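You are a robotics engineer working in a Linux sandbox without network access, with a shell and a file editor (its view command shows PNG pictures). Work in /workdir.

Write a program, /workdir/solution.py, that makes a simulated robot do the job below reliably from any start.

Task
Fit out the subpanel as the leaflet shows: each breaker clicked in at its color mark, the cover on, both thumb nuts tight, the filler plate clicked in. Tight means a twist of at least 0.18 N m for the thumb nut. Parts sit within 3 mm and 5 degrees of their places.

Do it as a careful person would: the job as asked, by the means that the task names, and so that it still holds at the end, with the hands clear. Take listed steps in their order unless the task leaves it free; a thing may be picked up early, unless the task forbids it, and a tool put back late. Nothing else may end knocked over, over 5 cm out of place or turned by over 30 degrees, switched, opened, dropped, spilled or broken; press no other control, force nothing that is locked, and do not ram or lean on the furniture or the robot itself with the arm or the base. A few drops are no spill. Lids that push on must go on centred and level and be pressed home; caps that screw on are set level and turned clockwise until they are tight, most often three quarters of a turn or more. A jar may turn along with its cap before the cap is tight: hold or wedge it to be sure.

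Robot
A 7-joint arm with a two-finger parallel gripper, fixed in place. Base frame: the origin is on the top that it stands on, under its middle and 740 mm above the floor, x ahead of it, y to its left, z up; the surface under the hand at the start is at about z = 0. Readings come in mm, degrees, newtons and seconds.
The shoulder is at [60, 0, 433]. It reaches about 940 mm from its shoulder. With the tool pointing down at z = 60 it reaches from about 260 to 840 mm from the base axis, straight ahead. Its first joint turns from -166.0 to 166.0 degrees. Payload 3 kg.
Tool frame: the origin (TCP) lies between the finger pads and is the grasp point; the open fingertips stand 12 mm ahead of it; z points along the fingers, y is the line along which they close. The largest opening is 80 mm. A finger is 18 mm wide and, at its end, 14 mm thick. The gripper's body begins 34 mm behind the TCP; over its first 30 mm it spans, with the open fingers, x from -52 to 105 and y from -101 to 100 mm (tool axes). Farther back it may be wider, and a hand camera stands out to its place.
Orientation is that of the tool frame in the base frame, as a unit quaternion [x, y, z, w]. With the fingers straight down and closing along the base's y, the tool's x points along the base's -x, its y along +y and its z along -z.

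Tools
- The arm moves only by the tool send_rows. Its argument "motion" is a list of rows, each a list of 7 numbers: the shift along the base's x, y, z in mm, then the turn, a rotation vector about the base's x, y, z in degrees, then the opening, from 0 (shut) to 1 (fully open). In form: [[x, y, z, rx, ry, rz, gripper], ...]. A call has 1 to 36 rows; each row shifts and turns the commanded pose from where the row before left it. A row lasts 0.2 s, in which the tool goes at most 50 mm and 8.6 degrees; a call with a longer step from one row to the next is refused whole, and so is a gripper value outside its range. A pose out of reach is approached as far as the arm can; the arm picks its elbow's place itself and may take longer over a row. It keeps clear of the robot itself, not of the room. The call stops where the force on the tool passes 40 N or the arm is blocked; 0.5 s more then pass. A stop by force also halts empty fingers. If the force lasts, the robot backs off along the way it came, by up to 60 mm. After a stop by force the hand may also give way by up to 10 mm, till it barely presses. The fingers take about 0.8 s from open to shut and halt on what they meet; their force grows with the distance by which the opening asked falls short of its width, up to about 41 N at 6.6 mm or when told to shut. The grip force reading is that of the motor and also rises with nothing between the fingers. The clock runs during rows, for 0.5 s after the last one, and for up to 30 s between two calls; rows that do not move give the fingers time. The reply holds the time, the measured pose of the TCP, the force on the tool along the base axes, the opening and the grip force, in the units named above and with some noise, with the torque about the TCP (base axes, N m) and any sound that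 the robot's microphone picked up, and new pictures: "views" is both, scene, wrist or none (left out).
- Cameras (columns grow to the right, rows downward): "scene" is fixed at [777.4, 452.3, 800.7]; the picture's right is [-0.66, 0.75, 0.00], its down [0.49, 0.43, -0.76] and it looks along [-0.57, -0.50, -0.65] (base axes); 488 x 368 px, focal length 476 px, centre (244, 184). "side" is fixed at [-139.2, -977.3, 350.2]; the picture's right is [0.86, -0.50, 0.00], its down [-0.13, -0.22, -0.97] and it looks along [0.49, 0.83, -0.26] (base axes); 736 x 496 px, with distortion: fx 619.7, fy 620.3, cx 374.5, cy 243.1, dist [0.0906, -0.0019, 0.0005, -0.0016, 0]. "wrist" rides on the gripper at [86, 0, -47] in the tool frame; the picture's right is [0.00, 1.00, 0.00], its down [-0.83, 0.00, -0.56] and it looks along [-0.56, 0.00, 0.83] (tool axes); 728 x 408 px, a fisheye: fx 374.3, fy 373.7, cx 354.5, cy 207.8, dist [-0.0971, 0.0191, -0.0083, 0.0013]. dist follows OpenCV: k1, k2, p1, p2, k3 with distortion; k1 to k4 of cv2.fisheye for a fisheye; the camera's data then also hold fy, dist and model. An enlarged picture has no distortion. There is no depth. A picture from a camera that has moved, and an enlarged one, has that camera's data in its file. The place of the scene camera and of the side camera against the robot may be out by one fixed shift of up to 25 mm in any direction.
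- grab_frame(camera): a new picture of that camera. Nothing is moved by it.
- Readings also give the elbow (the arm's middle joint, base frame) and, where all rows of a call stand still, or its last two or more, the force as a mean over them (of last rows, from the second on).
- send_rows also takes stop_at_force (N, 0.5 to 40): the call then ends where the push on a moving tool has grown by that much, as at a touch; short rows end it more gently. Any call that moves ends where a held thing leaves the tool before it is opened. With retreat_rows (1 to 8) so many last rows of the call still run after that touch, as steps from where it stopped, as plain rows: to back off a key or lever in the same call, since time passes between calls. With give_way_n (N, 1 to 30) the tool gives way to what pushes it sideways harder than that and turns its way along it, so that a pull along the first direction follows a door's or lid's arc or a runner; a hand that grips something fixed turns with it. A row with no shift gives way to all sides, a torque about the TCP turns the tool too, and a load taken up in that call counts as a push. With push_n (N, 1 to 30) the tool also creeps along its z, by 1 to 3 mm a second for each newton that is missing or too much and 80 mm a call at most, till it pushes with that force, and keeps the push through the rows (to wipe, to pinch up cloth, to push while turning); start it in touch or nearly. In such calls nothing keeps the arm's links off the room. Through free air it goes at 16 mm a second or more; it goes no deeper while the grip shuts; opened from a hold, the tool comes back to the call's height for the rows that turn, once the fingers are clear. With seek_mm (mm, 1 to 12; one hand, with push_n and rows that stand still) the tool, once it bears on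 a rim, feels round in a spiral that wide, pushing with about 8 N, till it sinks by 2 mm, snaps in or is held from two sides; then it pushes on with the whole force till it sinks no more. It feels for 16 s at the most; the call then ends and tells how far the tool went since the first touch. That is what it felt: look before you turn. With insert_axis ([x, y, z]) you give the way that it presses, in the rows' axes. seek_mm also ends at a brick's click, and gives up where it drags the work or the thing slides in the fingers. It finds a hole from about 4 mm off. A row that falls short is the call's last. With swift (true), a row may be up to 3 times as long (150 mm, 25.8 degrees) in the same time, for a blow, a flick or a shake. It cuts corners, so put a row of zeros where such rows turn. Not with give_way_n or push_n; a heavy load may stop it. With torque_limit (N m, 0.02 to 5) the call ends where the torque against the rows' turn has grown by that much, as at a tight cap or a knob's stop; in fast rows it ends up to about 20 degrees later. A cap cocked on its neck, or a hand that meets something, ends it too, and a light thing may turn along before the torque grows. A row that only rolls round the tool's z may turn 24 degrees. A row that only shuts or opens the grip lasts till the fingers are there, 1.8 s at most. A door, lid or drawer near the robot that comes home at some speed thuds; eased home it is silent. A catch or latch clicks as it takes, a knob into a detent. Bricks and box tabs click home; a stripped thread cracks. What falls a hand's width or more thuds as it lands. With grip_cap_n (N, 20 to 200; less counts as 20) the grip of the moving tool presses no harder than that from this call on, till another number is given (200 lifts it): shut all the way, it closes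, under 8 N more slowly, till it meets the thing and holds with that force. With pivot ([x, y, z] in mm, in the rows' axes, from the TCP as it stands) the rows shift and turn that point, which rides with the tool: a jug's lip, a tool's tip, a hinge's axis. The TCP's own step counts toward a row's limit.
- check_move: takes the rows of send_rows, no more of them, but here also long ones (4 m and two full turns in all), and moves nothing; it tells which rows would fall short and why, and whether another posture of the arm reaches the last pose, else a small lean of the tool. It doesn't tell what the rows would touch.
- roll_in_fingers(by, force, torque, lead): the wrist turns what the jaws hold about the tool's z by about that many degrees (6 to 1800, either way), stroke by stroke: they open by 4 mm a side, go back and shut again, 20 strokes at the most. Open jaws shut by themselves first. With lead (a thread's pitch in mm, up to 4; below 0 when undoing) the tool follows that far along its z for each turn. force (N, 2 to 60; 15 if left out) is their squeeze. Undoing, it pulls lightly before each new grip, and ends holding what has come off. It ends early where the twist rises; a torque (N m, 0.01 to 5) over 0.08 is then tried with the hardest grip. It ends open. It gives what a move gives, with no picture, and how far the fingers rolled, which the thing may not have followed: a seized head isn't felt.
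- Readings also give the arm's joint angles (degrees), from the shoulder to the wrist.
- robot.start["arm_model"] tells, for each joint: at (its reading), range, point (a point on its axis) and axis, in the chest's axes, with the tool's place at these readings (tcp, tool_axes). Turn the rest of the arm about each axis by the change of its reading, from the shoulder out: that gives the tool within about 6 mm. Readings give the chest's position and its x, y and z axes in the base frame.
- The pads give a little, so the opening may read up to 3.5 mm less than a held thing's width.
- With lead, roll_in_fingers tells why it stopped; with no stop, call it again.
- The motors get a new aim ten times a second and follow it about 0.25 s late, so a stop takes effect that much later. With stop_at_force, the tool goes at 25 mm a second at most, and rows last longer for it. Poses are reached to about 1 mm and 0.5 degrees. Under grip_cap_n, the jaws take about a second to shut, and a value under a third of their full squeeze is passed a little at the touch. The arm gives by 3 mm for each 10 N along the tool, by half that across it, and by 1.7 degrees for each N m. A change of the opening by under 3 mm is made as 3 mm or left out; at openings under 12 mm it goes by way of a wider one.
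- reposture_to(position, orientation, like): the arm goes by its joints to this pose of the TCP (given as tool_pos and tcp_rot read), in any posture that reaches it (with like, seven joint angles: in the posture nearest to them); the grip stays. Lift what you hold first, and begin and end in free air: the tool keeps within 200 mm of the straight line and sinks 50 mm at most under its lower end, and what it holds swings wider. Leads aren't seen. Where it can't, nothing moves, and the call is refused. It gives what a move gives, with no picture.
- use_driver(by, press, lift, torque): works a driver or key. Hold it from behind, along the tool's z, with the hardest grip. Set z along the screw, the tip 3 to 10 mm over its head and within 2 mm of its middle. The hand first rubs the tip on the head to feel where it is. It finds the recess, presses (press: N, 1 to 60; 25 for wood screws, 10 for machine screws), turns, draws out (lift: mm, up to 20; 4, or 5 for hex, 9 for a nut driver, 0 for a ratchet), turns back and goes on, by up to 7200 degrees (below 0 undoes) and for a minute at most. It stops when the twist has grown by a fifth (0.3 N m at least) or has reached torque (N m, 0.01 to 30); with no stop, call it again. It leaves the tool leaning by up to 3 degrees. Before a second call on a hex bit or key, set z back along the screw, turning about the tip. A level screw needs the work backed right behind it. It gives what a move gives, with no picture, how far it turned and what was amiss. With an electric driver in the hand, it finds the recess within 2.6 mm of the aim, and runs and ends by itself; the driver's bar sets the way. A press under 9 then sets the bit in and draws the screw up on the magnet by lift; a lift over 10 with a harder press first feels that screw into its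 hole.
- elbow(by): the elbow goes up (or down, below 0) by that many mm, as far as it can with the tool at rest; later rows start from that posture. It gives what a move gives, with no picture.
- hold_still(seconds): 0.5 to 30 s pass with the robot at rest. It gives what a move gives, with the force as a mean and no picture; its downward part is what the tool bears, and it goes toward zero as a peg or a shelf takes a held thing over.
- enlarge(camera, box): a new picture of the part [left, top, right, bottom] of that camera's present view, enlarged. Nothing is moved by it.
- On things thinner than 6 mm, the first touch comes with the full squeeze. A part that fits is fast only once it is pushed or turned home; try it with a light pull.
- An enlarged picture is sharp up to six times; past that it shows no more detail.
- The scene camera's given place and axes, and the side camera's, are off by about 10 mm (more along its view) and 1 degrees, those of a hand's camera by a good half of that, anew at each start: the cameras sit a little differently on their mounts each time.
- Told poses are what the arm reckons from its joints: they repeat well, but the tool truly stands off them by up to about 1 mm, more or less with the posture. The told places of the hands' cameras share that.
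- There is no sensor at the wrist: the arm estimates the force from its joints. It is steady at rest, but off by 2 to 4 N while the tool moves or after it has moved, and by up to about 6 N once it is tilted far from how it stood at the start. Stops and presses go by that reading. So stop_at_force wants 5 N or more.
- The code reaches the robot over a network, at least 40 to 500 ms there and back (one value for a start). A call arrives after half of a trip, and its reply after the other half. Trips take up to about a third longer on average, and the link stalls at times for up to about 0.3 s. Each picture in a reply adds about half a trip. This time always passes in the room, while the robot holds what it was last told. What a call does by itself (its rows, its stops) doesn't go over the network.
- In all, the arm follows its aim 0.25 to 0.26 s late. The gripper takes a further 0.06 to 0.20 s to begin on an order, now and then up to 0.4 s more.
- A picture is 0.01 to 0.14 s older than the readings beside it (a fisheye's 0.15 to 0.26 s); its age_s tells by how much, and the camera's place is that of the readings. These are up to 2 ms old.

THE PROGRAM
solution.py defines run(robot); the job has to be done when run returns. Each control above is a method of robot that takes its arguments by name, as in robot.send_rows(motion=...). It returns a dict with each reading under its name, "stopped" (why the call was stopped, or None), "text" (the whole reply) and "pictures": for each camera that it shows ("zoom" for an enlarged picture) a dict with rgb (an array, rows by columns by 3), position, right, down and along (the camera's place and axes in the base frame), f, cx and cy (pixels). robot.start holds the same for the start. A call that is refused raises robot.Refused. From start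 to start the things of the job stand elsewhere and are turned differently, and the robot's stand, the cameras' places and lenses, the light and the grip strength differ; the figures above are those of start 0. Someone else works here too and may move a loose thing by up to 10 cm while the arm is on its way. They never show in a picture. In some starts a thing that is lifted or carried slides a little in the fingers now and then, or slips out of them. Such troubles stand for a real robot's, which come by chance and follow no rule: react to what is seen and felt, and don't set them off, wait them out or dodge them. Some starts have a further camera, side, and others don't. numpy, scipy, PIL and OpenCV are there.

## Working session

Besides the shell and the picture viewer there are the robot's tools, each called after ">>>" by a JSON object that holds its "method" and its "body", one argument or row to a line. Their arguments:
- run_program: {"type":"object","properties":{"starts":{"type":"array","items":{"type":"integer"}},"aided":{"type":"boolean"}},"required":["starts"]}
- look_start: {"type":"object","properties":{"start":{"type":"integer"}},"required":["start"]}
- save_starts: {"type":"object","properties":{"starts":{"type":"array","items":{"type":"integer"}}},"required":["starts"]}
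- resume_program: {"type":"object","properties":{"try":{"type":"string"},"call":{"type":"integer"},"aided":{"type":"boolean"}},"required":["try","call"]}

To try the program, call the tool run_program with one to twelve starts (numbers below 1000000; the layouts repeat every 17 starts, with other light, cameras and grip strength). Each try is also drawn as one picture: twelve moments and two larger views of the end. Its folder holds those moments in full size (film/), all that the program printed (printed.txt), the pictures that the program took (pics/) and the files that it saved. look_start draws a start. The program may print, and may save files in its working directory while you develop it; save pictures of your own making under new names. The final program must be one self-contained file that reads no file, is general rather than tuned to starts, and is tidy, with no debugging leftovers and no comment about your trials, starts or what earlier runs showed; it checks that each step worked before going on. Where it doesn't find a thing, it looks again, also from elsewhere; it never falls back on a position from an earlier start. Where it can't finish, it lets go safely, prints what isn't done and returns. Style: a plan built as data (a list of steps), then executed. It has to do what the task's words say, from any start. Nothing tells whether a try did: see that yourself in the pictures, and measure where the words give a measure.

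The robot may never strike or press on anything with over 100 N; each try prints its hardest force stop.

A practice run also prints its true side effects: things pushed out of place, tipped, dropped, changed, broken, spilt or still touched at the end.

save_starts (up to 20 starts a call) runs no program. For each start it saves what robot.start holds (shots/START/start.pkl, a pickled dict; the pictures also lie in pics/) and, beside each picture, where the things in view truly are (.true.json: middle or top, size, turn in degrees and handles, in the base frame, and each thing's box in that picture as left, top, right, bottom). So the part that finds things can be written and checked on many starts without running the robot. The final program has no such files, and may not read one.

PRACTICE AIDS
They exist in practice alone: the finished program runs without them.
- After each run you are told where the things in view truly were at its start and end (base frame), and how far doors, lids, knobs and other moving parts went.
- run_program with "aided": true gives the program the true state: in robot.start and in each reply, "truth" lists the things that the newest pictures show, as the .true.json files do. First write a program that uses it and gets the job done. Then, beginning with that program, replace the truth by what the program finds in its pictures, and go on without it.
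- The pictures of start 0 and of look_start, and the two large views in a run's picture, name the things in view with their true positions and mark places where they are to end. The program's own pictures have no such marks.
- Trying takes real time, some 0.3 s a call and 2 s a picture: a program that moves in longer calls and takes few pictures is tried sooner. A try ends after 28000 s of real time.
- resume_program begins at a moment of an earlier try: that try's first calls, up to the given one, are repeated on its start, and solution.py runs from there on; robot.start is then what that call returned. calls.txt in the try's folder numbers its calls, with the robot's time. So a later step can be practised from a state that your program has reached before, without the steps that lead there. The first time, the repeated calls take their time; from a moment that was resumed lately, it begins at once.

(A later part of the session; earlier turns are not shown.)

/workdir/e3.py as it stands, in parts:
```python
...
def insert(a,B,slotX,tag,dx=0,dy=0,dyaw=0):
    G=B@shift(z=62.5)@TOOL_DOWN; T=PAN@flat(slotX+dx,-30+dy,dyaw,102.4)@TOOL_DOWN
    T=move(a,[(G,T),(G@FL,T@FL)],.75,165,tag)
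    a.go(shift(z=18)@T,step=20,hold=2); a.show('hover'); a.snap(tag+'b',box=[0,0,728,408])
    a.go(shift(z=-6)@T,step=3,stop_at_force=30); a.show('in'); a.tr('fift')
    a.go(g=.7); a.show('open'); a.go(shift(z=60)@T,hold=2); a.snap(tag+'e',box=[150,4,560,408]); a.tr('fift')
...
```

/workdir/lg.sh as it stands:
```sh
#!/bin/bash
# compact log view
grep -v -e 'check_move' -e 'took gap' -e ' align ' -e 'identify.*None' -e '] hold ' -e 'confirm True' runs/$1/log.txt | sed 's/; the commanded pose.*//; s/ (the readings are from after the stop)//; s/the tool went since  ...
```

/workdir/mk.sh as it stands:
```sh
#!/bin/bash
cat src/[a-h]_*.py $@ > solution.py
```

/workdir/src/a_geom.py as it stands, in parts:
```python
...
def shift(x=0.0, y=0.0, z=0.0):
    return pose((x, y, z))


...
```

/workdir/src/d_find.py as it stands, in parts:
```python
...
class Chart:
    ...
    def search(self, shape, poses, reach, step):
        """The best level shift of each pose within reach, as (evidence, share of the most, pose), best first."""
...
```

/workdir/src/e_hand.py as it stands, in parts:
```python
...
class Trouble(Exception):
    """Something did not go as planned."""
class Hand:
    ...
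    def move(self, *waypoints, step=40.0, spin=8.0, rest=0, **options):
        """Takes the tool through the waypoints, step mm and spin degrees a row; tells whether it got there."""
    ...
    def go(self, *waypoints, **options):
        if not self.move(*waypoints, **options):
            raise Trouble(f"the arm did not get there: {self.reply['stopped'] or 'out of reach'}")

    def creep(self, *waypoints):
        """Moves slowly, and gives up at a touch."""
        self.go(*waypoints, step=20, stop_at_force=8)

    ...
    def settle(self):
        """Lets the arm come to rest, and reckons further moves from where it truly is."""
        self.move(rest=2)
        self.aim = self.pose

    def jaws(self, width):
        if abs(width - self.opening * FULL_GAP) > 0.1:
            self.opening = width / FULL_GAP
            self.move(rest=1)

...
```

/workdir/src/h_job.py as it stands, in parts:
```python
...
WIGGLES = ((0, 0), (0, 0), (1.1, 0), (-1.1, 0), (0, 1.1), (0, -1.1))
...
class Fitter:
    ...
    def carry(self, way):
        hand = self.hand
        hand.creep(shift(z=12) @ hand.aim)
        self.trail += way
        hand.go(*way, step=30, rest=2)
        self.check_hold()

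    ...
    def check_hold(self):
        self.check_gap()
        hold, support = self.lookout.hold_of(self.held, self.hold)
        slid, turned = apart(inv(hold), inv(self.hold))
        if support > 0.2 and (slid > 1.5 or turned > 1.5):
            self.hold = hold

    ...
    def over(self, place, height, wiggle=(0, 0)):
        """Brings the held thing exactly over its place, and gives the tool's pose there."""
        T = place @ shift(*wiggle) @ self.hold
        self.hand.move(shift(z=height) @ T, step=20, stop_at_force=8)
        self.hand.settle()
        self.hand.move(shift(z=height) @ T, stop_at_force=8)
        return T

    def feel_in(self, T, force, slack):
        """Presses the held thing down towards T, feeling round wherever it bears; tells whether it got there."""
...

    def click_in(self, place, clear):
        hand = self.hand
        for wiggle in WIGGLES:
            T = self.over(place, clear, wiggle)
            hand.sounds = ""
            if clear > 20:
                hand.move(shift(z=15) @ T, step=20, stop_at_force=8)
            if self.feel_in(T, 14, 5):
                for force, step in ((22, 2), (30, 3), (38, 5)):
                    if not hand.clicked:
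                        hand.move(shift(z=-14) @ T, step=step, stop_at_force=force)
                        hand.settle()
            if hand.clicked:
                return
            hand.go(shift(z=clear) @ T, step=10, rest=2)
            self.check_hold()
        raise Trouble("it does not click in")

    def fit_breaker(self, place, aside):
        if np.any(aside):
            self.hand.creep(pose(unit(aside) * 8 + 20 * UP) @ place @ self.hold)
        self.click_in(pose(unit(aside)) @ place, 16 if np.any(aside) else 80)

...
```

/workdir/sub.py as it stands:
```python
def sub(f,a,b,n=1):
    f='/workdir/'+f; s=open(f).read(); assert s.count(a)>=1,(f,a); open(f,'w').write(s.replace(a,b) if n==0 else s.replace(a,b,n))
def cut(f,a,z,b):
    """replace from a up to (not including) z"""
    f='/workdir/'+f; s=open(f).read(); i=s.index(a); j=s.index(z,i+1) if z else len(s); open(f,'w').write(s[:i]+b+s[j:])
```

```bash
cd /workdir && for d in runs/024_*; do echo $d $(grep -e 'heard' $d/moves.txt | python3 -c "
import sys,re
for l in sys.stdin:
    o=re.search(r'\{(.*?)\}',l).group(1); k='seek' if 'seek' in o else (re.search(r\"stop_at_force': (\d+)\",o).group(1) if 'stop_at' in o else '-')
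    print(k+':'+re.search(r\"heard: ([^']*)\",l).group(1).replace(' ','_'),end=' ')
"); done; for s in 2006 2010 2013 2014 2017 2020; do echo == $s; ./lg.sh 024_start$s 170 | grep -B3 -A3 -e RECOVER -e '40 N' | grep -v identify | cut -c1-165; done
```

```text
runs/024_start2006 22:snap seek:snap seek:snap 22:snap 22:snap seek:snap seek:snap
runs/024_start2007 seek:snap 30:snap seek:snap 30:snap -:pop 30:snap -:pop 38:snap -:pop -:snap 38:snap -:pop seek:snap seek:snap seek:snap
runs/024_start2008 22:snap seek:snap seek:snap seek:snap seek:snap seek:snap 22:snap
runs/024_start2009 seek:snap seek:snap 30:snap 22:snap 22:snap seek:snap seek:snap
runs/024_start2010 seek:snap seek:snap seek:snap 22:snap seek:snap seek:snap 22:snap
runs/024_start2011
runs/024_start2013 22:snap 22:snap 30:snap 22:snap 22:snap 22:snap seek:snap
runs/024_start2014 22:snap seek:snap 30:snap 22:snap 22:snap seek:snap seek:snap
runs/024_start2015 22:snap seek:snap seek:snap seek:snap seek:snap seek:snap seek:snap
runs/024_start2016
runs/024_start2017 -:thud seek:snap seek:snap seek:snap seek:snap seek:snap -:thud seek:snap seek:snap
runs/024_start2020 seek:snap seek:snap seek:snap seek:snap seek:snap seek:snap 30:snap
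== 2006
[274 t486 p41] STEP the yellow breaker at slot 7 True real 1352
[274 t486 p41] LEG the cover final cost 33 tilt 0 w 10 [282. 274.  13.] -> [310. -49.  92.] [ 30.  32.  25. 129. 148. -25.  -8.] 0.5s
the cover: the arm did not get there: changed by as much as was asked
[287 t506 p42] RECOVER
[289 t509 p42] lower 0.14 off [-0.69 -0.13] [-0.5  2.2 -4.5]
[292 t513 p42] LEG the cover final cost 33 tilt 0 w 10 [280. 276.  13.] -> [310. -49.  92.] [  66.   32.  -24.  129. -149.  -25.  -72.] 0.5s
[310 t544 p44] lower 0.0 off [-0.11  0.12] [-0.1  1.8 -4.7]
== 2010
[39 t53 p19] LEG the blue breaker at slot 1 stage cost 34 tilt 13 w 42 [ 349. -258.   12.] -> [125. 300.   0.] [-89.  20.  40. 161.  28.  -2. -96.] 1.1s
the blue breaker at slot 1: the arm did not get there: changed by as much as was asked
[48 t89 p20] RECOVER
[50 t92 p20] LEG the blue breaker at slot 1 stage cost 34 tilt 13 w 42 [ 350. -255.   12.] -> [125. 300.   0.] [-89.  20.  41. 161.  29.  -2. -96.] 1.0s
[53 t95 p21] confirm False blue breaker [-0.57  0.11] moved [0. 0.] [ 349.52 -255.2    12.29] err [18.5 54.8  0.3]
--
      #235 ['heard: snap', "changed by as much as was asked
[239 t465 p41] STEP the red breaker at slot 5 True real 1282
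[239 t465 p41] LEG the blue breaker at slot 6 slide cost 13 tilt 38 w 0 [199. -81.  12.] -> [ 311. -116.   12.] [ -47.   12.   15.  163.   -5.   44. -176.] 0.9s
      #249 ['passed its limit at 40 N
[253 t493 p42] LEG the blue breaker at slot 6 stage cost 27 tilt 0 w 42 [ 275. -108.   12.] -> [ 387. -125.   12.] [ -26.   16.  -13.  158. -150.   -7.  -56.] 1.4s
[269 t524 p44] lower 0.1 off [0.6 0.1] [-0.9 -2.1  1.8]
[272 t528 p44] LEG the blue breaker at slot 6 stage cost 40 tilt 13 w 42 [ 350. -125.   12.] -> [ 350. -125.    0.] [ -99.   25.   45.  160. -130.    9.   72.] 0.9s
--
[352 t668 p52] STEP the yellow breaker at slot 7 True real 1801
[352 t668 p52] LEG the cover final cost 25 tilt 0 w 10 [238. 507.  12.] -> [308. 151.  92.] [ 65.  31.   3. 125.  -4.  24. -32.] 0.2s
[369 t697 p54] lower 10.5 off [0.51 0.41] [ 1.  -0.9 -5.6]
      #370 ['went: [0.8, -1.7, -1.4]', 'passed its limit at 40 N
[370 t708 p54] feel True off [ 1.27  1.53 -1.8 ]
[373 t712 p54] STEP the cover True real 1949
[373 t712 p54] LEG the left thumb nut final cost 22 tilt 0 w 25 [ 212. -381.    8.] -> [371. 255. 101.] [ -68.   18.    0.  152.   -0.    9. -128.] 0.6s
== 2013
[126 t231 p28] STEP the red breaker at slot 2 True real 680
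[126 t231 p28] LEG the green breaker at slot 3 stage cost 37 tilt 0 w 64 [ 376. -391.   25.] -> [  87. -275.   25.] [ -20.   31.  -28.  132.   36.   24. -184.] 1.1s
the green breaker at slot 3: the fingers did not close on it
[137 t251 p29] RECOVER
[139 t254 p29] LEG the green breaker at slot 3 stage cost 37 tilt 0 w 64 [ 373. -389.   25.] -> [  87. -275.   25.] [ -20.   31.  -28.  132.   36.   24. -184.] 1.2s
[142 t256 p30] confirm False green breaker [0.13 0.19] moved [0. 0.] [ 373.16 -388.63   25.03] err [  4.2 -29.6   0. ]
== 2014
[195 t357 p39] LEG the red breaker at slot 5 final cost 25 tilt 0 w 42 [ 100. -275.   38.] -> [ 281. -163.   40.] [ -68.   22.  -23.  148. -144.  -14. -184.] 0.1s
      #206 ['the held thing left the tool
the red breaker at slot 5: the arm did not get there: the held thing left the tool
[206 t374 p40] RECOVER
[212 t382 p42] LEG the red breaker at slot 5 final cost 23 tilt 0 w 42 [ 123. -303.   38.] -> [ 281. -163.   40.] [ -61.   26.  -26.  142. -142.  -18.    8.] 0.2s
      #230 ['went: [-0.3, -4.8, 0.5]', 'sank
== 2017
[39 t49 p19] LEG the blue breaker at slot 1 stage cost 33 tilt 22 w 42 [427. 104.  12.] -> [400.  50.   0.] [ -42.   34.   45.  136.  -22.   42. -136.] 1.5s
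      #51 ['heard: thud', 'the held thing left the tool
the blue breaker at slot 1: the arm did not get there: the held thing left the tool
[51 t92 p20] RECOVER
[57 t99 p22] LEG the blue breaker at slot 1 stage cost 38 tilt 13 w 42 [458.  69.  12.] -> [400.  50.   0.] [ -50.   31.   45.  142.  -29.   28. -112.] 1.0s
[73 t134 p24] lower 0.24 off [1.49 0.03] [-2.  -0.6  1.3]
--
[119 t209 p28] LEG the green breaker at slot 3 stage cost 43 tilt 13 w 42 [595. 369.  25.] -> [450.  50.   0.] [  6.  46.  24. 104.  -7.  34. -88.] 0.7s
      #131 ['the held thing left the tool
the green breaker at slot 3: the arm did not get there: the held thing left the tool
[131 t229 p29] RECOVER
[140 t241 p31] LEG the green breaker at slot 3 stage cost 28 tilt 0 w 64 [569. 368.  25.] -> [487.  50.  25.] [  33.   39.    4.  110.   -5.   31. -144.] 0.8s
[156 t275 p33] lower 0.5 off [0.95 0.2 ] [ 0.4 -1.3 -2.2]
--
[300 t520 p47] LEG the yellow breaker at slot 7 final cost 11 tilt 0 w 42 [450.  50.  37.] -> [414. 280.  40.] [  10.   17.   -2.  155.    4.    8. -176.] 0.1s
      #313 ['the held thing left the tool
the yellow breaker at slot 7: the arm did not get there: the held thing left the tool
[313 t540 p48] RECOVER
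[323 t558 p50] LEG the yellow breaker at slot 7 stage cost 38 tilt 22 w 42 [352. -11.  12.] -> [450.  50.   0.] [ 97.  42. -62. 157.  52.  32.  96.] 1.0s
[340 t595 p52] lower 4.53 off [1.15 0.33] [-3.1  0.8  1.6]
[343 t599 p52] LEG the yellow breaker at slot 7 final cost 11 tilt 0 w 42 [450.  50.  37.] -> [414. 280.  40.] [  10.   17.   -2.  155.    4.    8. -176.] 0.1s
      #356 ['the held thing left the tool
the yellow breaker at slot 7: the arm did not get there: the held thing left the tool
[356 t618 p53] RECOVER
[366 t635 p55] LEG the yellow breaker at slot 7 stage cost 36 tilt 22 w 42 [517.  58.  12.] -> [450.  50.   0.] [ -22.   38.   28.  115.  -18.   54. -160.] 1.0s
      #378 ['heard: thud', 'the held thing left the tool
the yellow breaker at slot 7: the arm did not get there: the held thing left the tool
[378 t659 p56] RECOVER
[384 t667 p58] LEG the yellow breaker at slot 7 stage cost 41 tilt 43 w 42 [548.  66.  12.] -> [450.  50.   0.] [ 15.  50.   5.  89. -22.  83. -16.] 0.9s
[400 t700 p60] lower 1.63 off [ 0.68 -0.41] [-3.6  1.1  3. ]
--
[530 t924 p66] roll 90 3 False 1 111.3
[534 t929 p66] STEP the left thumb nut True real 2376
[534 t929 p66] LEG the right thumb nut stage cost 44 tilt 13 w 25 [783. 302.   8.] -> [450.  50.   0.] [  23.   61.    4.   70.  -20.   44. -112.] 0.2s
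      #550 ['passed its limit at 40 N
[550 t957 p68] lower 0.38 off [ 0.  -0.4] [-1.1 -0.5  1.1]
[553 t961 p68] LEG the right thumb nut final cost 15 tilt 0 w 25 [450.  50.   8.] -> [456. 372. 101.] [  7.  17.   0. 155.  -1.   8.   8.] 0.2s
[571 t988 p70] lower 0.3 off [-0.23  0.16] [ 0.6 -0.7  0.9]
== 2020
[312 t517 p47] lower -0.6 off [-0.4 -0.6] [ 1.8  2.  -1. ]
[315 t521 p47] LEG the green breaker at slot 3 stage cost 37 tilt 13 w 42 [ 225. -425.   25.] -> [ 225. -425.    0.] [-118.   27.   35.  148.  -15.    9.  -72.] 1.0s
the green breaker at slot 3: the fingers did not close on it
[327 t542 p48] RECOVER
[329 t544 p48] LEG the green breaker at slot 3 stage cost 37 tilt 13 w 42 [ 225. -425.   25.] -> [ 225. -425.    0.] [-118.   27.   35.  147.  -15.    9.  -72.] 1.0s
[332 t547 p49] confirm False green breaker [-0.83  0.06] moved [0. 0.] [ 224.98 -425.46   24.89] err [-79.   51.5  -0.1]
```

```bash
cd /workdir && cat > /tmp/e.py <<'EOF'
import sys; sys.path.insert(0,'/workdir')
from sub import *
cut('src/h_job.py','    def click_in(self','    def fit_breaker','''    def press_home(self, T):
        """Lets go of a thing that sits in its place, and presses on its shoulders till it clicks, or takes it again."""
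        hand, released = self.hand, self.hand.aim
        hand.jaws(max(hand.gap + 5.5, 13))
        if not hand.clicked:
            hand.move(shift(z=max(0, released[2, 3] - T[2, 3])) @ T)
        for force, step in ((22, 2), (30, 3), (38, 5)):
            if not hand.clicked:
                hand.move(shift(z=-18) @ T, step=step, stop_at_force=force)
                hand.settle()
        if hand.clicked:
            return True
        hand.move(released, rest=1)
        hand.jaws(0)
        return False

    def click_in(self, place, clear):
        hand = self.hand
        for wiggle in WIGGLES:
            T = self.over(place, clear, wiggle)
            hand.sounds = ""
            if clear > 20:
                hand.move(shift(z=15) @ T, step=20, stop_at_force=8)
            if self.feel_in(T, 14, 5) and self.press_home(T):
                return
            hand.go(shift(z=clear) @ T, step=10, rest=2)
            self.check_hold()
        raise Trouble("it does not click in")

''')
sub('src/h_job.py','''        hand.creep(shift(z=12) @ hand.aim)
        self.trail''','''        hand.go(shift(z=12) @ hand.aim, step=20, stop_at_force=16)
        self.trail''')
EOF
python3 /tmp/e.py; grep -n "heard" -B1 -A1 runs/024_start20*/moves.txt | grep -i -e "seek.*snap" | sed 's/.*-> //' | awk '{print $3}' | tr '\n' ' '; echo; grep -h "feel" runs/024_*/log.txt | awk '{print $5, $NF}' | sort | uniq -c | sort -k2,2 -k3,3n | awk '{printf "%s %s; ", $2,$3}' | cut -c1-900
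```

```text
103.3] 103.9] 104.1] 112.7] 103.7] 103.8] 102.4] 104.0] 112.3] 103.9] 103.9] 103.8] 104.1] 104.0] 104.2] 103.8] 104.2] 111.6] 103.3] 103.7] 104.5] 104.3] 104.0] 112.0] 103.7] 103.4] 110.9] 103.5] 103.7] 104.9] 103.5] 103.9] 112.3] 103.7] 104.0] 104.5] 104.2] 104.3] 104.1] 110.2] 104.6] 103.9] 104.0] 104.3] 104.0] 104.2] 
False ]; False 5.24]; False 6.94]; True -1.21]; True -0.18]; True -0.16]; True ]; True 0.22]; True 0.32]; True 0.38]; True 0.46]; True 0.55]; True 0.61]; True 0.62]; True 0.75]; True 0.79]; True 0.84]; True 1.02]; True 1.04]; True 1.11]; True 1.36]; True 1.43]; True 1.81]; True 1.94]; True 2.06]; True 2.23]; True 2.28]; True 2.35]; 
```

```bash
cd /workdir && grep -B2 -A4 "feel False" runs/024_*/log.txt | grep -v -e check_move | sed 's/runs.024_start//; s/.log.txt//; s/the tool went since the first touch/went/' | cut -c1-170 | head -50; grep -h "feel True" runs/024_*/log.txt | sed 's/.*\[//; s/\]//' | python3 -c "
import sys,numpy as np
a=np.array([list(map(float,l.split())) for l in sys.stdin]); print(len(a),a.mean(0),a.std(0),np.abs(a).max(0))"
```

```text
2006-[331 t577 p46] lower 2.6 off [-0.28 -0.24] [-1.1  2.   0.3]
2006-      #332 send_rows ['went: [0.0, 0.0, 0.0]', 'stopped in row 3: it sank and bears again, or is held from two sides; the commanded pose is now the measured one']
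2006:[332 t582 p46] feel False off [ 0.24 -0.27  2.6 ]
2006-[334 t583 p47] hold 0.49 tool-frame shift [-0.16  0.09  2.12] turn [0.  0.9 0. ]
2006-[339 t588 p47] lower 0.67 off [ 0.01 -0.42] [-1.7  1.2  1.4]
2006-      #390 send_rows ['stopped in row 5: the torque grew by the amount asked; the commanded pose is now the measured one']
2006-[390 t676 p47] roll 183 20 False 54 113.9
--
2010-      #577 send_rows ['went: [0.1, -0.4, -5.6]', 'stopped in row 3: it sank and bears again, or is held from two sides; the commanded pose is now the measured one']
2010-      #578 send_rows ['went: [1.7, -3.9, -0.5]', 'stopped in row 3: it sank and bears again, or is held from two sides; the commanded pose is now the measured one']
2010:[578 t1103 p62] feel False off [5.06 1.59 6.94]
2010-[580 t1104 p63] hold 0.42 tool-frame shift [-1.15 -0.19 -0.71] turn [-0.4  0.8  0.4]
2010-      #584 send_rows ['went: [0.4, -1.0, -6.9]', 'stopped in row 3: it sank and bears again, or is held from two sides; the commanded pose is now the measured one']
2010-      #585 send_rows ['went: [1.7, -3.0, -1.3]']
2010:[585 t1129 p63] feel False off [3.75 2.58 5.24]
2010-[587 t1130 p64] hold 0.41 tool-frame shift [ 0.14  0.14 -1.13] turn [ 0.9  0.7 -0.2]
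2010-      #591 send_rows ['went: [2.5, -1.0, -6.2]', 'stopped in row 3: it sank and bears again, or is held from two sides; the commanded pose is now the measured one']
2010-[591 t1137 p64] feel True off [3.03 4.16 1.04]
2010-      #592 send_rows ['heard: snap', "stopped in row 5: the force on the tool changed by as much as was asked; the commanded pose now lies on the row's line, as far 
87 [-0.21689655  0.41333333  0.5554023 ] [1.56020947 1.00593488 0.85794971] [4.71 4.16 2.35]
```

```bash
cd /workdir && ./mk.sh wrap.py && python3 fake.py 2 5 10
```

```text
5 looks1 t41 v10 b:HUF r:F t142 cpu4 
10 looks1 t42 v10 b:F r:HUF t146 cpu12 
```

>>> {"method": "run_program", "body": {
  "starts": [2007,2011,2016,3021,3022,3024,3025,3015,3023,3013,3011,3020],
  "aided": true
}}

```text
start 2007: the program ran to its end; ended at 1192 s after 605 calls; force stops 0; side effects: none; picture: runs/025_start2007/film.png
truly, at the start (base frame, mm): subpanel cover middle [318.0, 210.0, 13.0], turned -110.0 degrees; fifteen-amp breaker middle [135.0, -310.0, 12.0], turned 42.0 degrees; twenty-amp breaker middle [217.0, -433.0, 12.0], turned -45.0 degrees; double breaker middle [365.0, -408.0, 37.0], turned -74.0 degrees; twenty-amp breaker middle [328.0, -502.0, 38.0], turned -86.0 degrees; fifteen-amp breaker middle [445.0, -521.0, 12.0], turned 120.0 degrees; ground fault breaker middle [209.0, -580.0, 12.0], turned -105.0 degrees; thumb nut middle [183.0, -699.0, 8.0], turned -165.0 degrees; thumb nut middle [320.0, -706.0, 8.0], turned -166.0 degrees; filler plate middle [485.0, -641.0, 13.0], turned 49.0 degrees; subpanel leaflet middle [550.0, -202.0, 133.0], turned -90.0 degrees; cordless heat gun trigger middle [885.0, -124.0, 302.0], slid to -0.0 (shut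 0.0, open 8.0); cordless heat gun middle [874.0, -106.0, 286.0], turned 120.0 degrees; battery pack middle [898.0, -148.0, 166.0], turned 120.0 degrees
truly, at the end (base frame, mm): subpanel cover middle [310.0, -150.0, 105.0], turned -90.0 degrees; fifteen-amp breaker middle [280.0, -61.0, 77.0], turned -90.0 degrees; twenty-amp breaker middle [280.0, -163.0, 78.0], turned -90.0 degrees; double breaker middle [280.0, -125.0, 77.0], turned -90.0 degrees; twenty-amp breaker middle [280.0, -87.0, 78.0], turned -89.0 degrees; fifteen-amp breaker middle [280.0, -188.0, 77.0], turned -90.0 degrees; ground fault breaker middle [280.0, -214.0, 77.0], turned -90.0 degrees; thumb nut middle [372.0, -45.0, 103.0], turned 92.0 degrees; thumb nut middle [372.0, -255.0, 103.0], turned 89.0 degrees; filler plate middle [280.0, -239.0, 101.0], turned 90.0 degrees; subpanel leaflet middle [550.0, -202.0, 133.0], turned -90.0 degrees
truly, parts that move: cordless heat gun trigger slides from 0 (shut) to 8 (open) mm: -0 at the start, -0 to -0 on the way, -0 at the end; auger drill chuck turns from 0 (shut) to 360 (open) degrees: 0 at the start, 0 to 0 on the way, 0 at the end

start 2011: the program ran to its end; ended at 1056 s after 605 calls; force stops 0; side effects: none; picture: runs/025_start2011/film.png
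truly, at the start (base frame, mm): subpanel cover middle [7.0, 339.0, 13.0], turned -15.0 degrees; fifteen-amp breaker middle [521.0, 117.0, 12.0], turned 90.0 degrees; twenty-amp breaker middle [617.0, 155.0, 38.0], turned -1.0 degrees; double breaker middle [549.0, 335.0, 25.0], turned -98.0 degrees; twenty-amp breaker middle [665.0, 335.0, 38.0], turned -19.0 degrees; fifteen-amp breaker middle [737.0, 512.0, 12.0], turned 125.0 degrees; ground fault breaker middle [713.0, 171.0, 12.0], turned -97.0 degrees; thumb nut middle [864.0, 205.0, 8.0], turned 165.0 degrees; thumb nut middle [796.0, 279.0, 8.0], turned 23.0 degrees; filler plate middle [771.0, 356.0, 13.0], turned 140.0 degrees
truly, at the end (base frame, mm): subpanel cover middle [350.0, 310.0, 105.0], turned 0.0 degrees; fifteen-amp breaker middle [261.0, 280.0, 77.0], turned 0.0 degrees; twenty-amp breaker middle [287.0, 280.0, 78.0], turned 0.0 degrees; double breaker middle [325.0, 280.0, 77.0], turned 0.0 degrees; twenty-amp breaker middle [363.0, 280.0, 78.0], turned 0.0 degrees; fifteen-amp breaker middle [388.0, 280.0, 77.0], turned 0.0 degrees; ground fault breaker middle [413.0, 280.0, 77.0], turned 0.0 degrees; thumb nut middle [455.0, 372.0, 103.0], turned 147.0 degrees; thumb nut middle [245.0, 372.0, 103.0], turned 6.0 degrees; filler plate middle [439.0, 279.0, 101.0], turned -180.0 degrees; subpanel leaflet middle [296.0, 608.0, 133.0], turned -1.0 degrees
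truly, parts that move: cordless heat gun trigger slides from 0 (shut) to 8 (open) mm: -0 at the start, -0 to -0 on the way, -0 at the end

start 2016: the program ran to its end; ended at 894 s after 538 calls; force stops 0; side effects: none; picture: runs/025_start2016/film.png
truly, at the start (base frame, mm): subpanel cover middle [226.0, 315.0, 13.0], turned -99.0 degrees; fifteen-amp breaker middle [213.0, -256.0, 37.0], turned -97.0 degrees; twenty-amp breaker middle [83.0, -283.0, 12.0], turned 112.0 degrees; double breaker middle [328.0, -253.0, 37.0], turned -67.0 degrees; twenty-amp breaker middle [482.0, -312.0, 12.0], turned -154.0 degrees; fifteen-amp breaker middle [315.0, -449.0, 37.0], turned -86.0 degrees; ground fault breaker middle [150.0, -420.0, 37.0], turned -73.0 degrees; thumb nut middle [240.0, -508.0, 8.0], turned 126.0 degrees; thumb nut middle [291.0, -551.0, 8.0], turned 64.0 degrees; filler plate middle [481.0, -504.0, 13.0], turned -7.0 degrees
truly, at the end (base frame, mm): subpanel cover middle [311.0, -50.0, 105.0], turned -90.0 degrees; fifteen-amp breaker middle [280.0, 39.0, 77.0], turned -90.0 degrees; twenty-amp breaker middle [280.0, -63.0, 79.0], turned -89.0 degrees; double breaker middle [280.0, -25.0, 77.0], turned -91.0 degrees; twenty-amp breaker middle [280.0, 13.0, 78.0], turned -90.0 degrees; fifteen-amp breaker middle [280.0, -88.0, 77.0], turned -90.0 degrees; ground fault breaker middle [280.0, -114.0, 77.0], turned -90.0 degrees; thumb nut middle [372.0, 55.0, 103.0], turned 30.0 degrees; thumb nut middle [372.0, -155.0, 103.0], turned -46.0 degrees; filler plate middle [281.0, -139.0, 101.0], turned 91.0 degrees; subpanel leaflet middle [561.0, 4.0, 133.0], turned -81.0 degrees
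truly, parts that move: cordless heat gun trigger slides from 0 (shut) to 8 (open) mm: -0 at the start, -0 to -0 on the way, -0 at the end; auger drill chuck turns from 0 (shut) to 360 (open) degrees: 0 at the start, 0 to 0 on the way, 0 at the end

start 3021: the program ran to its end; ended at 1397 s after 713 calls; force stops 2, the hardest at 48 N; side effects: none; picture: runs/025_start3021/film.png
truly, at the start (base frame, mm): subpanel cover middle [239.0, 274.0, 13.0], turned -99.0 degrees; fifteen-amp breaker middle [273.0, -258.0, 12.0], turned 133.0 degrees; twenty-amp breaker middle [138.0, -326.0, 12.0], turned 85.0 degrees; double breaker middle [385.0, -246.0, 25.0], turned -131.0 degrees; twenty-amp breaker middle [384.0, -365.0, 12.0], turned -71.0 degrees; fifteen-amp breaker middle [458.0, -452.0, 37.0], turned -99.0 degrees; ground fault breaker middle [277.0, -464.0, 12.0], turned -140.0 degrees; thumb nut middle [116.0, -591.0, 8.0], turned -11.0 degrees; thumb nut middle [274.0, -562.0, 8.0], turned 108.0 degrees; filler plate middle [367.0, -508.0, 13.0], turned 127.0 degrees
truly, at the end (base frame, mm): subpanel cover middle [310.0, -49.0, 105.0], turned -90.0 degrees; fifteen-amp breaker middle [280.0, -88.0, 78.0], turned -91.0 degrees; twenty-amp breaker middle [280.0, -62.0, 79.0], turned -91.0 degrees; double breaker middle [280.0, -25.0, 77.0], turned -91.0 degrees; twenty-amp breaker middle [280.0, 14.0, 78.0], turned -91.0 degrees; fifteen-amp breaker middle [280.0, 39.0, 77.0], turned -90.0 degrees; ground fault breaker middle [280.0, -113.0, 77.0], turned -90.0 degrees; thumb nut middle [372.0, 55.0, 103.0], turned -118.0 degrees; thumb nut middle [372.0, -155.0, 103.0], turned -7.0 degrees; filler plate middle [280.0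, -138.0, 101.0], turned 90.0 degrees; subpanel leaflet middle [595.0, 19.0, 133.0], turned -87.0 degrees
truly, parts that move: cordless heat gun trigger slides from 0 (shut) to 8 (open) mm: -0 at the start, -0 to -0 on the way, -0 at the end; auger drill chuck turns from 0 (shut) to 360 (open) degrees: 0 at the start, 0 to 0 on the way, 0 at the end

start 3022: the program ran to its end; ended at 1444 s after 778 calls; force stops 0; side effects: none; picture: runs/025_start3022/film.png
truly, at the start (base frame, mm): subpanel cover middle [42.0, 307.0, 13.0], turned 2.0 degrees; fifteen-amp breaker middle [468.0, 92.0, 12.0], turned -149.0 degrees; twenty-amp breaker middle [585.0, 170.0, 12.0], turned 117.0 degrees; double breaker middle [579.0, 432.0, 25.0], turned 92.0 degrees; twenty-amp breaker middle [599.0, 278.0, 12.0], turned 13.0 degrees; fifteen-amp breaker middle [767.0, 372.0, 37.0], turned -25.0 degrees; ground fault breaker middle [711.0, 112.0, 12.0], turned 97.0 degrees; thumb nut middle [862.0, 87.0, 8.0], turned 128.0 degrees; thumb nut middle [875.0, 198.0, 8.0], turned -171.0 degrees; filler plate middle [804.0, 273.0, 13.0], turned -32.0 degrees
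truly, at the end (base frame, mm): subpanel cover middle [351.0, 310.0, 105.0], turned 0.0 degrees; fifteen-amp breaker middle [388.0, 280.0, 77.0], turned 0.0 degrees; twenty-amp breaker middle [287.0, 280.0, 78.0], turned 0.0 degrees; double breaker middle [325.0, 280.0, 77.0], turned 0.0 degrees; twenty-amp breaker middle [363.0, 280.0, 78.0], turned 0.0 degrees; fifteen-amp breaker middle [261.0, 280.0, 77.0], turned 0.0 degrees; ground fault breaker middle [413.0, 280.0, 77.0], turned 0.0 degrees; thumb nut middle [245.0, 372.0, 103.0], turned 114.0 degrees; thumb nut middle [455.0, 372.0, 103.0], turned 171.0 degrees; filler plate middle [439.0, 280.0, 101.0], turned 1.0 degrees; subpanel leaflet middle [421.0, 612.0, 133.0], turned 1.0 degrees
truly, parts that move: cordless heat gun trigger slides from 0 (shut) to 8 (open) mm: -0 at the start, -0 to -0 on the way, -0 at the end

start 3024: the program ran to its end; ended at 997 s after 641 calls; force stops 0; side effects: none; picture: runs/025_start3024/film.png
truly, at the start (base frame, mm): subpanel cover middle [16.0, 302.0, 13.0], turned 7.0 degrees; fifteen-amp breaker middle [521.0, 86.0, 12.0], turned -45.0 degrees; twenty-amp breaker middle [624.0, 151.0, 38.0], turned 19.0 degrees; double breaker middle [568.0, 358.0, 25.0], turned -78.0 degrees; twenty-amp breaker middle [677.0, 249.0, 38.0], turned -18.0 degrees; fifteen-amp breaker middle [701.0, 407.0, 37.0], turned 13.0 degrees; ground fault breaker middle [734.0, 125.0, 12.0], turned 176.0 degrees; thumb nut middle [747.0, 288.0, 8.0], turned 103.0 degrees; thumb nut middle [831.0, 126.0, 8.0], turned 96.0 degrees; filler plate middle [839.0, 217.0, 13.0], turned 139.0 degrees
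truly, at the end (base frame, mm): subpanel cover middle [351.0, 260.0, 105.0], turned 0.0 degrees; fifteen-amp breaker middle [388.0, 230.0, 77.0], turned 0.0 degrees; twenty-amp breaker middle [286.0, 230.0, 78.0], turned 0.0 degrees; double breaker middle [325.0, 230.0, 77.0], turned 0.0 degrees; twenty-amp breaker middle [363.0, 230.0, 78.0], turned 0.0 degrees; fifteen-amp breaker middle [261.0, 230.0, 77.0], turned 0.0 degrees; ground fault breaker middle [413.0, 230.0, 77.0], turned 0.0 degrees; thumb nut middle [245.0, 322.0, 103.0], turned 90.0 degrees; thumb nut middle [455.0, 322.0, 103.0], turned 81.0 degrees; filler plate middle [440.0, 230.0, 101.0], turned -179.0 degrees; subpanel leaflet middle [443.0, 548.0, 133.0], turned 2.0 degrees
truly, parts that move: cordless heat gun trigger slides from 0 (shut) to 8 (open) mm: -0 at the start, -0 to -0 on the way, -0 at the end

start 3025: the program ran to its end; ended at 1588 s after 832 calls; force stops 0; side effects: sp bath on the floor; picture: runs/025_start3025/film.png
truly, at the start (base frame, mm): subpanel cover middle [256.0, 104.0, 13.0], turned -98.0 degrees; fifteen-amp breaker middle [272.0, -495.0, 12.0], turned 16.0 degrees; twenty-amp breaker middle [60.0, -414.0, 12.0], turned 102.0 degrees; double breaker middle [388.0, -462.0, 25.0], turned 57.0 degrees; twenty-amp breaker middle [314.0, -594.0, 38.0], turned -107.0 degrees; fifteen-amp breaker middle [281.0, -677.0, 12.0], turned -54.0 degrees; ground fault breaker middle [161.0, -632.0, 12.0], turned -27.0 degrees; thumb nut middle [236.0, -583.0, 8.0], turned 53.0 degrees; thumb nut middle [96.0, -775.0, 8.0], turned 138.0 degrees; filler plate middle [397.0, -606.0, 13.0], turned -173.0 degrees; subpanel leaflet middle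 [591.0, -297.0, 133.0], turned -87.0 degrees
truly, at the end (base frame, mm): subpanel cover middle [256.0, 104.0, 13.0], turned -98.0 degrees; fifteen-amp breaker middle [280.0, -288.0, 77.0], turned -90.0 degrees; twenty-amp breaker middle [280.0, -263.0, 78.0], turned -90.0 degrees; double breaker middle [280.0, -225.0, 77.0], turned -90.0 degrees; twenty-amp breaker middle [280.0, -187.0, 78.0], turned -90.0 degrees; fifteen-amp breaker middle [280.0, -161.0, 77.0], turned -90.0 degrees; ground fault breaker middle [-637.0, -828.0, -728.0], turned -133.0 degrees; thumb nut middle [236.0, -583.0, 8.0], turned 53.0 degrees; thumb nut middle [96.0, -775.0, 8.0], turned 138.0 degrees; filler plate middle [397.0, -606.0, 13.0], turned -173.0 degrees
truly, parts that move: cordless heat gun trigger slides from 0 (shut) to 8 (open) mm: -0 at the start, -0 to -0 on the way, -0 at the end; auger drill chuck turns from 0 (shut) to 360 (open) degrees: 0 at the start, 0 to 0 on the way, 0 at the end

start 3015: the program ran to its end; ended at 976 s after 584 calls; force stops 2, the hardest at 40 N; side effects: none; picture: runs/025_start3015/film.png
truly, at the start (base frame, mm): subpanel cover middle [243.0, 105.0, 13.0], turned -89.0 degrees; fifteen-amp breaker middle [125.0, -424.0, 12.0], turned 76.0 degrees; twenty-amp breaker middle [248.0, -552.0, 38.0], turned -89.0 degrees; double breaker middle [357.0, -470.0, 25.0], turned 53.0 degrees; twenty-amp breaker middle [351.0, -567.0, 38.0], turned -79.0 degrees; fifteen-amp breaker middle [467.0, -592.0, 12.0], turned 89.0 degrees; ground fault breaker middle [112.0, -551.0, 37.0], turned -58.0 degrees; thumb nut middle [217.0, -597.0, 8.0], turned -164.0 degrees; thumb nut middle [362.0, -623.0, 8.0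], turned 133.0 degrees; filler plate middle [393.0, -765.0, 13.0], turned -77.0 degrees; subpanel leaflet middle [554.0, -268.0, 133.0], turned -85.0 degrees; cordless heat gun trigger middle [885.0, -224.0, 302.0], slid to -0.0 (shut 0.0, open 8.0); cordless heat gun middle [874.0, -206.0, 286.0], turned 120.0 degrees
truly, at the end (base frame, mm): subpanel cover middle [311.0, -249.0, 105.0], turned -90.0 degrees; fifteen-amp breaker middle [280.0, -161.0, 77.0], turned -90.0 degrees; twenty-amp breaker middle [280.0, -187.0, 78.0], turned -90.0 degrees; double breaker middle [280.0, -225.0, 77.0], turned -90.0 degrees; twenty-amp breaker middle [280.0, -263.0, 78.0], turned -90.0 degrees; fifteen-amp breaker middle [280.0, -288.0, 77.0], turned -90.0 degrees; ground fault breaker middle [280.0, -314.0, 77.0], turned -90.0 degrees; thumb nut middle [372.0, -145.0, 103.0], turned 92.0 degrees; thumb nut middle [372.0, -355.0, 103.0], turned -25.0 degrees; filler plate middle [281.0, -338.0, 101.0], turned -90.0 degrees; subpanel leaflet middle [554.0, -268.0, 133.0], turned -85.0 degrees
truly, parts that move: cordless heat gun trigger slides from 0 (shut) to 8 (open) mm: -0 at the start, -0 to -0 on the way, -0 at the end

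start 3023: the program ran to its end; ended at 1222 s after 644 calls; force stops 0; side effects: none; picture: runs/025_start3023/film.png
truly, at the start (base frame, mm): subpanel cover middle [12.0, -299.0, 13.0], turned -12.0 degrees; fifteen-amp breaker middle [439.0, -433.0, 12.0], turned -129.0 degrees; twenty-amp breaker middle [623.0, -264.0, 12.0], turned 19.0 degrees; double breaker middle [546.0, -143.0, 25.0], turned -132.0 degrees; twenty-amp breaker middle [634.0, -162.0, 12.0], turned -44.0 degrees; fifteen-amp breaker middle [719.0, -141.0, 12.0], turned 38.0 degrees; ground fault breaker middle [564.0, -380.0, 12.0], turned -140.0 degrees; thumb nut middle [726.0, -431.0, 8.0], turned -86.0 degrees; thumb nut middle [745.0, -339.0, 8.0], turned 138.0 degrees; filler plate middle [741.0, -38.0, 13.0], turned -95.0 degrees
truly, at the end (base frame, mm): subpanel cover middle [351.0, -191.0, 105.0], turned 0.0 degrees; fifteen-amp breaker middle [261.0, -220.0, 77.0], turned 0.0 degrees; twenty-amp breaker middle [287.0, -220.0, 78.0], turned 0.0 degrees; double breaker middle [325.0, -220.0, 77.0], turned 0.0 degrees; twenty-amp breaker middle [363.0, -220.0, 78.0], turned 0.0 degrees; fifteen-amp breaker middle [388.0, -220.0, 77.0], turned 0.0 degrees; ground fault breaker middle [413.0, -220.0, 77.0], turned 0.0 degrees; thumb nut middle [455.0, -128.0, 103.0], turned -103.0 degrees; thumb nut middle [245.0, -128.0, 103.0], turned 136.0 degrees; filler plate middle [440.0, -221.0, 101.0], turned 180.0 degrees; subpanel leaflet middle [460.0, 83.0, 133.0], turned 6.0 degrees
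truly, parts that move: auger drill chuck turns from 0 (shut) to 360 (open) degrees: 0 at the start, 0 to 0 on the way, 0 at the end; cordless heat gun trigger slides from 0 (shut) to 8 (open) mm: -0 at the start, -0 to -0 on the way, -0 at the end

start 3013: the program ran to its end; ended at 1067 s after 606 calls; force stops 0; side effects: none; picture: runs/025_start3013/film.png
truly, at the start (base frame, mm): subpanel cover middle [235.0, 509.0, 13.0], turned -77.0 degrees; fifteen-amp breaker middle [199.0, -81.0, 12.0], turned -159.0 degrees; twenty-amp breaker middle [320.0, -131.0, 12.0], turned 102.0 degrees; double breaker middle [442.0, -59.0, 25.0], turned -51.0 degrees; twenty-amp breaker middle [490.0, -173.0, 12.0], turned -105.0 degrees; fifteen-amp breaker middle [350.0, -257.0, 12.0], turned -130.0 degrees; ground fault breaker middle [239.0, -247.0, 12.0], turned 120.0 degrees; thumb nut middle [120.0, -251.0, 8.0], turned 161.0 degrees; thumb nut middle [215.0, -380.0, 8.0], turned 157.0 degrees; filler plate middle [430.0, -274.0, 13.0], turned 179.0 degrees
truly, at the end (base frame, mm): subpanel cover middle [310.0, 150.0, 105.0], turned -90.0 degrees; fifteen-amp breaker middle [280.0, 112.0, 77.0], turned -90.0 degrees; twenty-amp breaker middle [280.0, 137.0, 78.0], turned -90.0 degrees; double breaker middle [280.0, 175.0, 77.0], turned -90.0 degrees; twenty-amp breaker middle [280.0, 214.0, 78.0], turned -90.0 degrees; fifteen-amp breaker middle [280.0, 239.0, 77.0], turned -90.0 degrees; ground fault breaker middle [280.0, 87.0, 77.0], turned -90.0 degrees; thumb nut middle [372.0, 45.0, 103.0], turned 53.0 degrees; thumb nut middle [372.0, 255.0, 103.0], turned 40.0 degrees; filler plate middle [280.0, 61.0, 101.0], turned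 -89.0 degrees; subpanel leaflet middle [608.0, 147.0, 133.0], turned -91.0 degrees
truly, parts that move: cordless heat gun trigger slides from 0 (shut) to 8 (open) mm: -0 at the start, -0 to -0 on the way, -0 at the end; auger drill chuck turns from 0 (shut) to 360 (open) degrees: 0 at the start, 0 to 0 on the way, 0 at the end

start 3011: the program ran to its end; ended at 1162 s after 651 calls; force stops 0; side effects: none; picture: runs/025_start3011/film.png
truly, at the start (base frame, mm): subpanel cover middle [271.0, 45.0, 13.0], turned -92.0 degrees; fifteen-amp breaker middle [261.0, -518.0, 12.0], turned -61.0 degrees; twenty-amp breaker middle [142.0, -547.0, 38.0], turned -65.0 degrees; double breaker middle [395.0, -497.0, 25.0], turned 166.0 degrees; twenty-amp breaker middle [400.0, -591.0, 12.0], turned 122.0 degrees; fifteen-amp breaker middle [421.0, -693.0, 12.0], turned 111.0 degrees; ground fault breaker middle [257.0, -663.0, 12.0], turned 28.0 degrees; thumb nut middle [179.0, -720.0, 8.0], turned 160.0 degrees; thumb nut middle [353.0, -774.0, 8.0], turned 3.0 degrees; filler plate middle [498.0, -720.0, 13.0], turned 169.0 degrees; subpanel leaflet middle [584.0, -327.0, 133.0], turned -93.0 degrees; cordless heat gun trigger middle [885.0, -274.0, 302.0], slid to -0.0 (shut 0.0, open 8.0)
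truly, at the end (base frame, mm): subpanel cover middle [310.0, -300.0, 105.0], turned -90.0 degrees; fifteen-amp breaker middle [280.0, -338.0, 77.0], turned -90.0 degrees; twenty-amp breaker middle [280.0, -237.0, 78.0], turned -90.0 degrees; double breaker middle [280.0, -275.0, 77.0], turned -90.0 degrees; twenty-amp breaker middle [280.0, -313.0, 78.0], turned -90.0 degrees; fifteen-amp breaker middle [280.0, -211.0, 77.0], turned -90.0 degrees; ground fault breaker middle [280.0, -364.0, 77.0], turned -90.0 degrees; thumb nut middle [372.0, -195.0, 103.0], turned 65.0 degrees; thumb nut middle [372.0, -405.0, 103.0], turned -106.0 degrees; filler plate middle [280.0, -389.0, 101.0], turned 90.0 degrees; subpanel leaflet middle [584.0, -327.0, 133.0], turned -93.0 degrees
truly, parts that move: cordless heat gun trigger slides from 0 (shut) to 8 (open) mm: -0 at the start, -0 to -0 on the way, -0 at the end

start 3020: the program ran to its end; ended at 914 s after 530 calls; force stops 1, the hardest at 40 N; side effects: none; picture: runs/025_start3020/film.png
truly, at the start (base frame, mm): subpanel cover middle [-7.0, 314.0, 13.0], turned -13.0 degrees; fifteen-amp breaker middle [425.0, 103.0, 12.0], turned 11.0 degrees; twenty-amp breaker middle [667.0, 254.0, 12.0], turned -49.0 degrees; double breaker middle [593.0, 368.0, 25.0], turned -30.0 degrees; twenty-amp breaker middle [688.0, 381.0, 38.0], turned -8.0 degrees; fifteen-amp breaker middle [769.0, 394.0, 12.0], turned -160.0 degrees; ground fault breaker middle [618.0, 91.0, 12.0], turned -15.0 degrees; thumb nut middle [649.0, -37.0, 8.0], turned 148.0 degrees; thumb nut middle [781.0, 300.0, 8.0], turned 33.0 degrees; filler plate middle [795.0, 192.0, 13.0], turned -143.0 degrees; subpanel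 leaflet middle [330.0, 601.0, 133.0], turned -3.0 degrees
truly, at the end (base frame, mm): subpanel cover middle [351.0, 310.0, 105.0], turned 0.0 degrees; fifteen-amp breaker middle [261.0, 280.0, 77.0], turned 0.0 degrees; twenty-amp breaker middle [363.0, 280.0, 78.0], turned 0.0 degrees; double breaker middle [325.0, 280.0, 77.0], turned 0.0 degrees; twenty-amp breaker middle [286.0, 280.0, 78.0], turned 0.0 degrees; fifteen-amp breaker middle [388.0, 280.0, 77.0], turned 1.0 degrees; ground fault breaker middle [413.0, 280.0, 77.0], turned 0.0 degrees; thumb nut middle [245.0, 372.0, 103.0], turned 130.0 degrees; thumb nut middle [455.0, 372.0, 103.0], turned 14.0 degrees; filler plate middle [440.0, 280.0, 101.0], turned -180.0 degrees; subpanel leaflet middle [330.0, 601.0, 133.0], turned -3.0 degrees
```

```bash
cd /workdir; cat > snaps.sh <<'EOF'
for d in runs/$1_*; do echo ${d#*start} R$(grep -c RECOVER $d/log.txt) $(grep -e 'heard' $d/moves.txt | python3 -c "
import sys,re
for l in sys.stdin:
    o=re.search(r'\{(.*?)\}',l).group(1); k='seek' if 'seek' in o else (re.search(r\"stop_at_force': (\d+)\",o).group(1) if 'stop_at' in o else '-')
    print(k+':'+re.search(r\"heard: ([^']*)\",l).group(1).replace(' ','_'),end=' ')
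") '|' $(grep ' roll ' $d/log.txt | awk '{print $6":"$8}'); done
EOF
chmod +x snaps.sh; ./snaps.sh 025; ./lg.sh 025_start3025 170 | grep -v -e ' lower ' -e feel -e "went" | sed -n '/slot 6 True/,$p' | head -30 | cut -c1-170;  ./lg.sh 025_start3025 170 | grep -B2 RECOVER | cut -c1-170
```

```text
2007 R1 seek:snap 30:snap seek:snap 22:snap 22:snap seek:snap seek:snap | 20:38 3:6 3:1 3:0 20:110 3:7 3:1 3:3
2011 R0 seek:snap seek:snap seek:snap seek:snap seek:snap seek:snap seek:snap | 20:165 3:16 3:13 3:5 20:138 3:23 3:1 3:1
2016 R0 seek:snap seek:snap 30:snap seek:snap seek:snap seek:snap 22:snap | 20:57 20:130 3:6 3:4 3:1 20:10 20:32 20:112 3:4 3:1 3:1
3011 R1 22:snap seek:snap seek:snap seek:snap seek:snap seek:snap seek:snap | 20:30 20:120 3:1 3:2 3:11 20:16 3:0 3:7 3:8
3013 R0 22:snap seek:snap 22:snap 22:snap seek:snap 22:snap 22:snap | 20:126 3:0 3:0 3:5 20:184 3:8 3:2 3:13
3015 R1 22:snap seek:snap 22:snap seek:snap seek:snap seek:snap 22:snap | 20:19 20:24 20:22 3:0 3:11 3:1 20:54 3:3 3:2 3:7
3020 R0 seek:snap seek:snap seek:snap seek:snap seek:snap 22:snap 30:snap | 20:13 3:29 3:2 3:4 20:152 3:4 3:2 3:2
3021 R0 seek:snap seek:snap 30:snap seek:snap seek:snap,_pop -:pop seek:snap 22:snap 22:snap | 20:12 20:90 20:58 3:10 20:111 20:44 3:5 20:28 3:1 3:2 3:2 20:51 20:36 20:44 20:14 3:1 3:-1 3:0
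3022 R3 seek:snap -:thud seek:snap seek:snap seek:snap 30:snap 30:snap 22:snap | 20:20 3:24 3:1 3:1 20:75 20:152 20:114 20:145 3:0 3:0 3:0
3023 R1 seek:snap seek:snap seek:snap seek:snap seek:snap seek:snap 22:snap | 20:178 3:25 20:2 3:16 3:6 3:2 20:63 3:1 3:0 3:0
3024 R2 seek:snap seek:snap seek:snap seek:snap seek:snap seek:snap 22:snap | 20:34 3:5 20:18 3:19 3:1 3:1 20:162 3:15 3:1 20:4 3:10 20:20 20:0 3:24 3:0 3:0
3025 R4 22:snap seek:snap 22:snap seek:snap seek:snap -:thud -:thud,_thud |
[389 t787 p62] STEP the blue breaker at slot 6 True real 2085
[389 t787 p62] LEG the yellow breaker at slot 7 stage cost 48 tilt 13 w 42 [ 163. -635.   12.] -> [ -50. -425.    0.] [ -97.   57.   25.   78.  -29.   64. -184.] 1.2s
      #401 ['heard: thud', 'the held thing left the tool
the yellow breaker at slot 7: the arm did not get there: the held thing left the tool
[401 t815 p63] RECOVER
      #402 ['heard: thud, thud']
[411 t838 p65] identify [ 394. -609.] ('filler plate', ([ 399., -608.,   12.]), ([-0.,  0.,  1.]), 'err [ 1.8 -2.1 -0.8]')
[418 t850 p70] identify [ 397. -609.] ('filler plate', ([ 400., -609.,   12.]), ([-0.,  0.,  1.]), 'err [ 2.7 -2.7 -0.8]')
[549 t1080 p147] NO LEG the yellow breaker at slot 7
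[549 t1080 p147] STEP the yellow breaker at slot 7 False real 2871
   #550 reposture_to REFUSED it found no way there; nothing moved
[556 t1091 p149] identify [ 394. -608.] ('filler plate', ([ 399., -608.,   12.]), ([ 0., -0.,  1.]), 'err [ 1.6 -2.  -0.8]')
[563 t1104 p154] identify [ 398. -609.] ('filler plate', ([ 400., -609.,   12.]), ([ 0., -0.,  1.]), 'err [ 2.9 -2.5 -0.8]')
[690 t1329 p227] NO LEG the yellow breaker at slot 7
[690 t1329 p227] STEP the yellow breaker at slot 7 False real 3493
[695 t1341 p229] identify [ 396. -607.] ('filler plate', ([ 399., -608.,   12.]), ([ 0., -0.,  1.]), 'err [ 1.8 -1.5 -0.8]')
[702 t1354 p234] identify [ 397. -608.] ('filler plate', ([ 400., -609.,   12.]), ([-0., -0.,  1.]), 'err [ 3.  -2.7 -0.8]')
[832 t1586 p310] NO LEG the yellow breaker at slot 7
[832 t1586 p310] STEP the yellow breaker at slot 7 False real 4191
LEFT ['the yellow breaker at slot 7', 'the cover', 'the left thumb nut', 'the right thumb nut', 'the filler plate'] []
      #245 ['the held thing left the tool
the red breaker at slot 5: the arm did not get there: the held thing left the tool
[245 t510 p44] RECOVER
--
      #263 ['the held thing left the tool
the red breaker at slot 5: the arm did not get there: the held thing left the tool
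[263 t544 p47] RECOVER
--
      #343 ['the held thing left the tool
the blue breaker at slot 6: the arm did not get there: the held thing left the tool
[343 t700 p56] RECOVER
--
      #401 ['heard: thud', 'the held thing left the tool
the yellow breaker at slot 7: the arm did not get there: the held thing left the tool
[401 t815 p63] RECOVER
```

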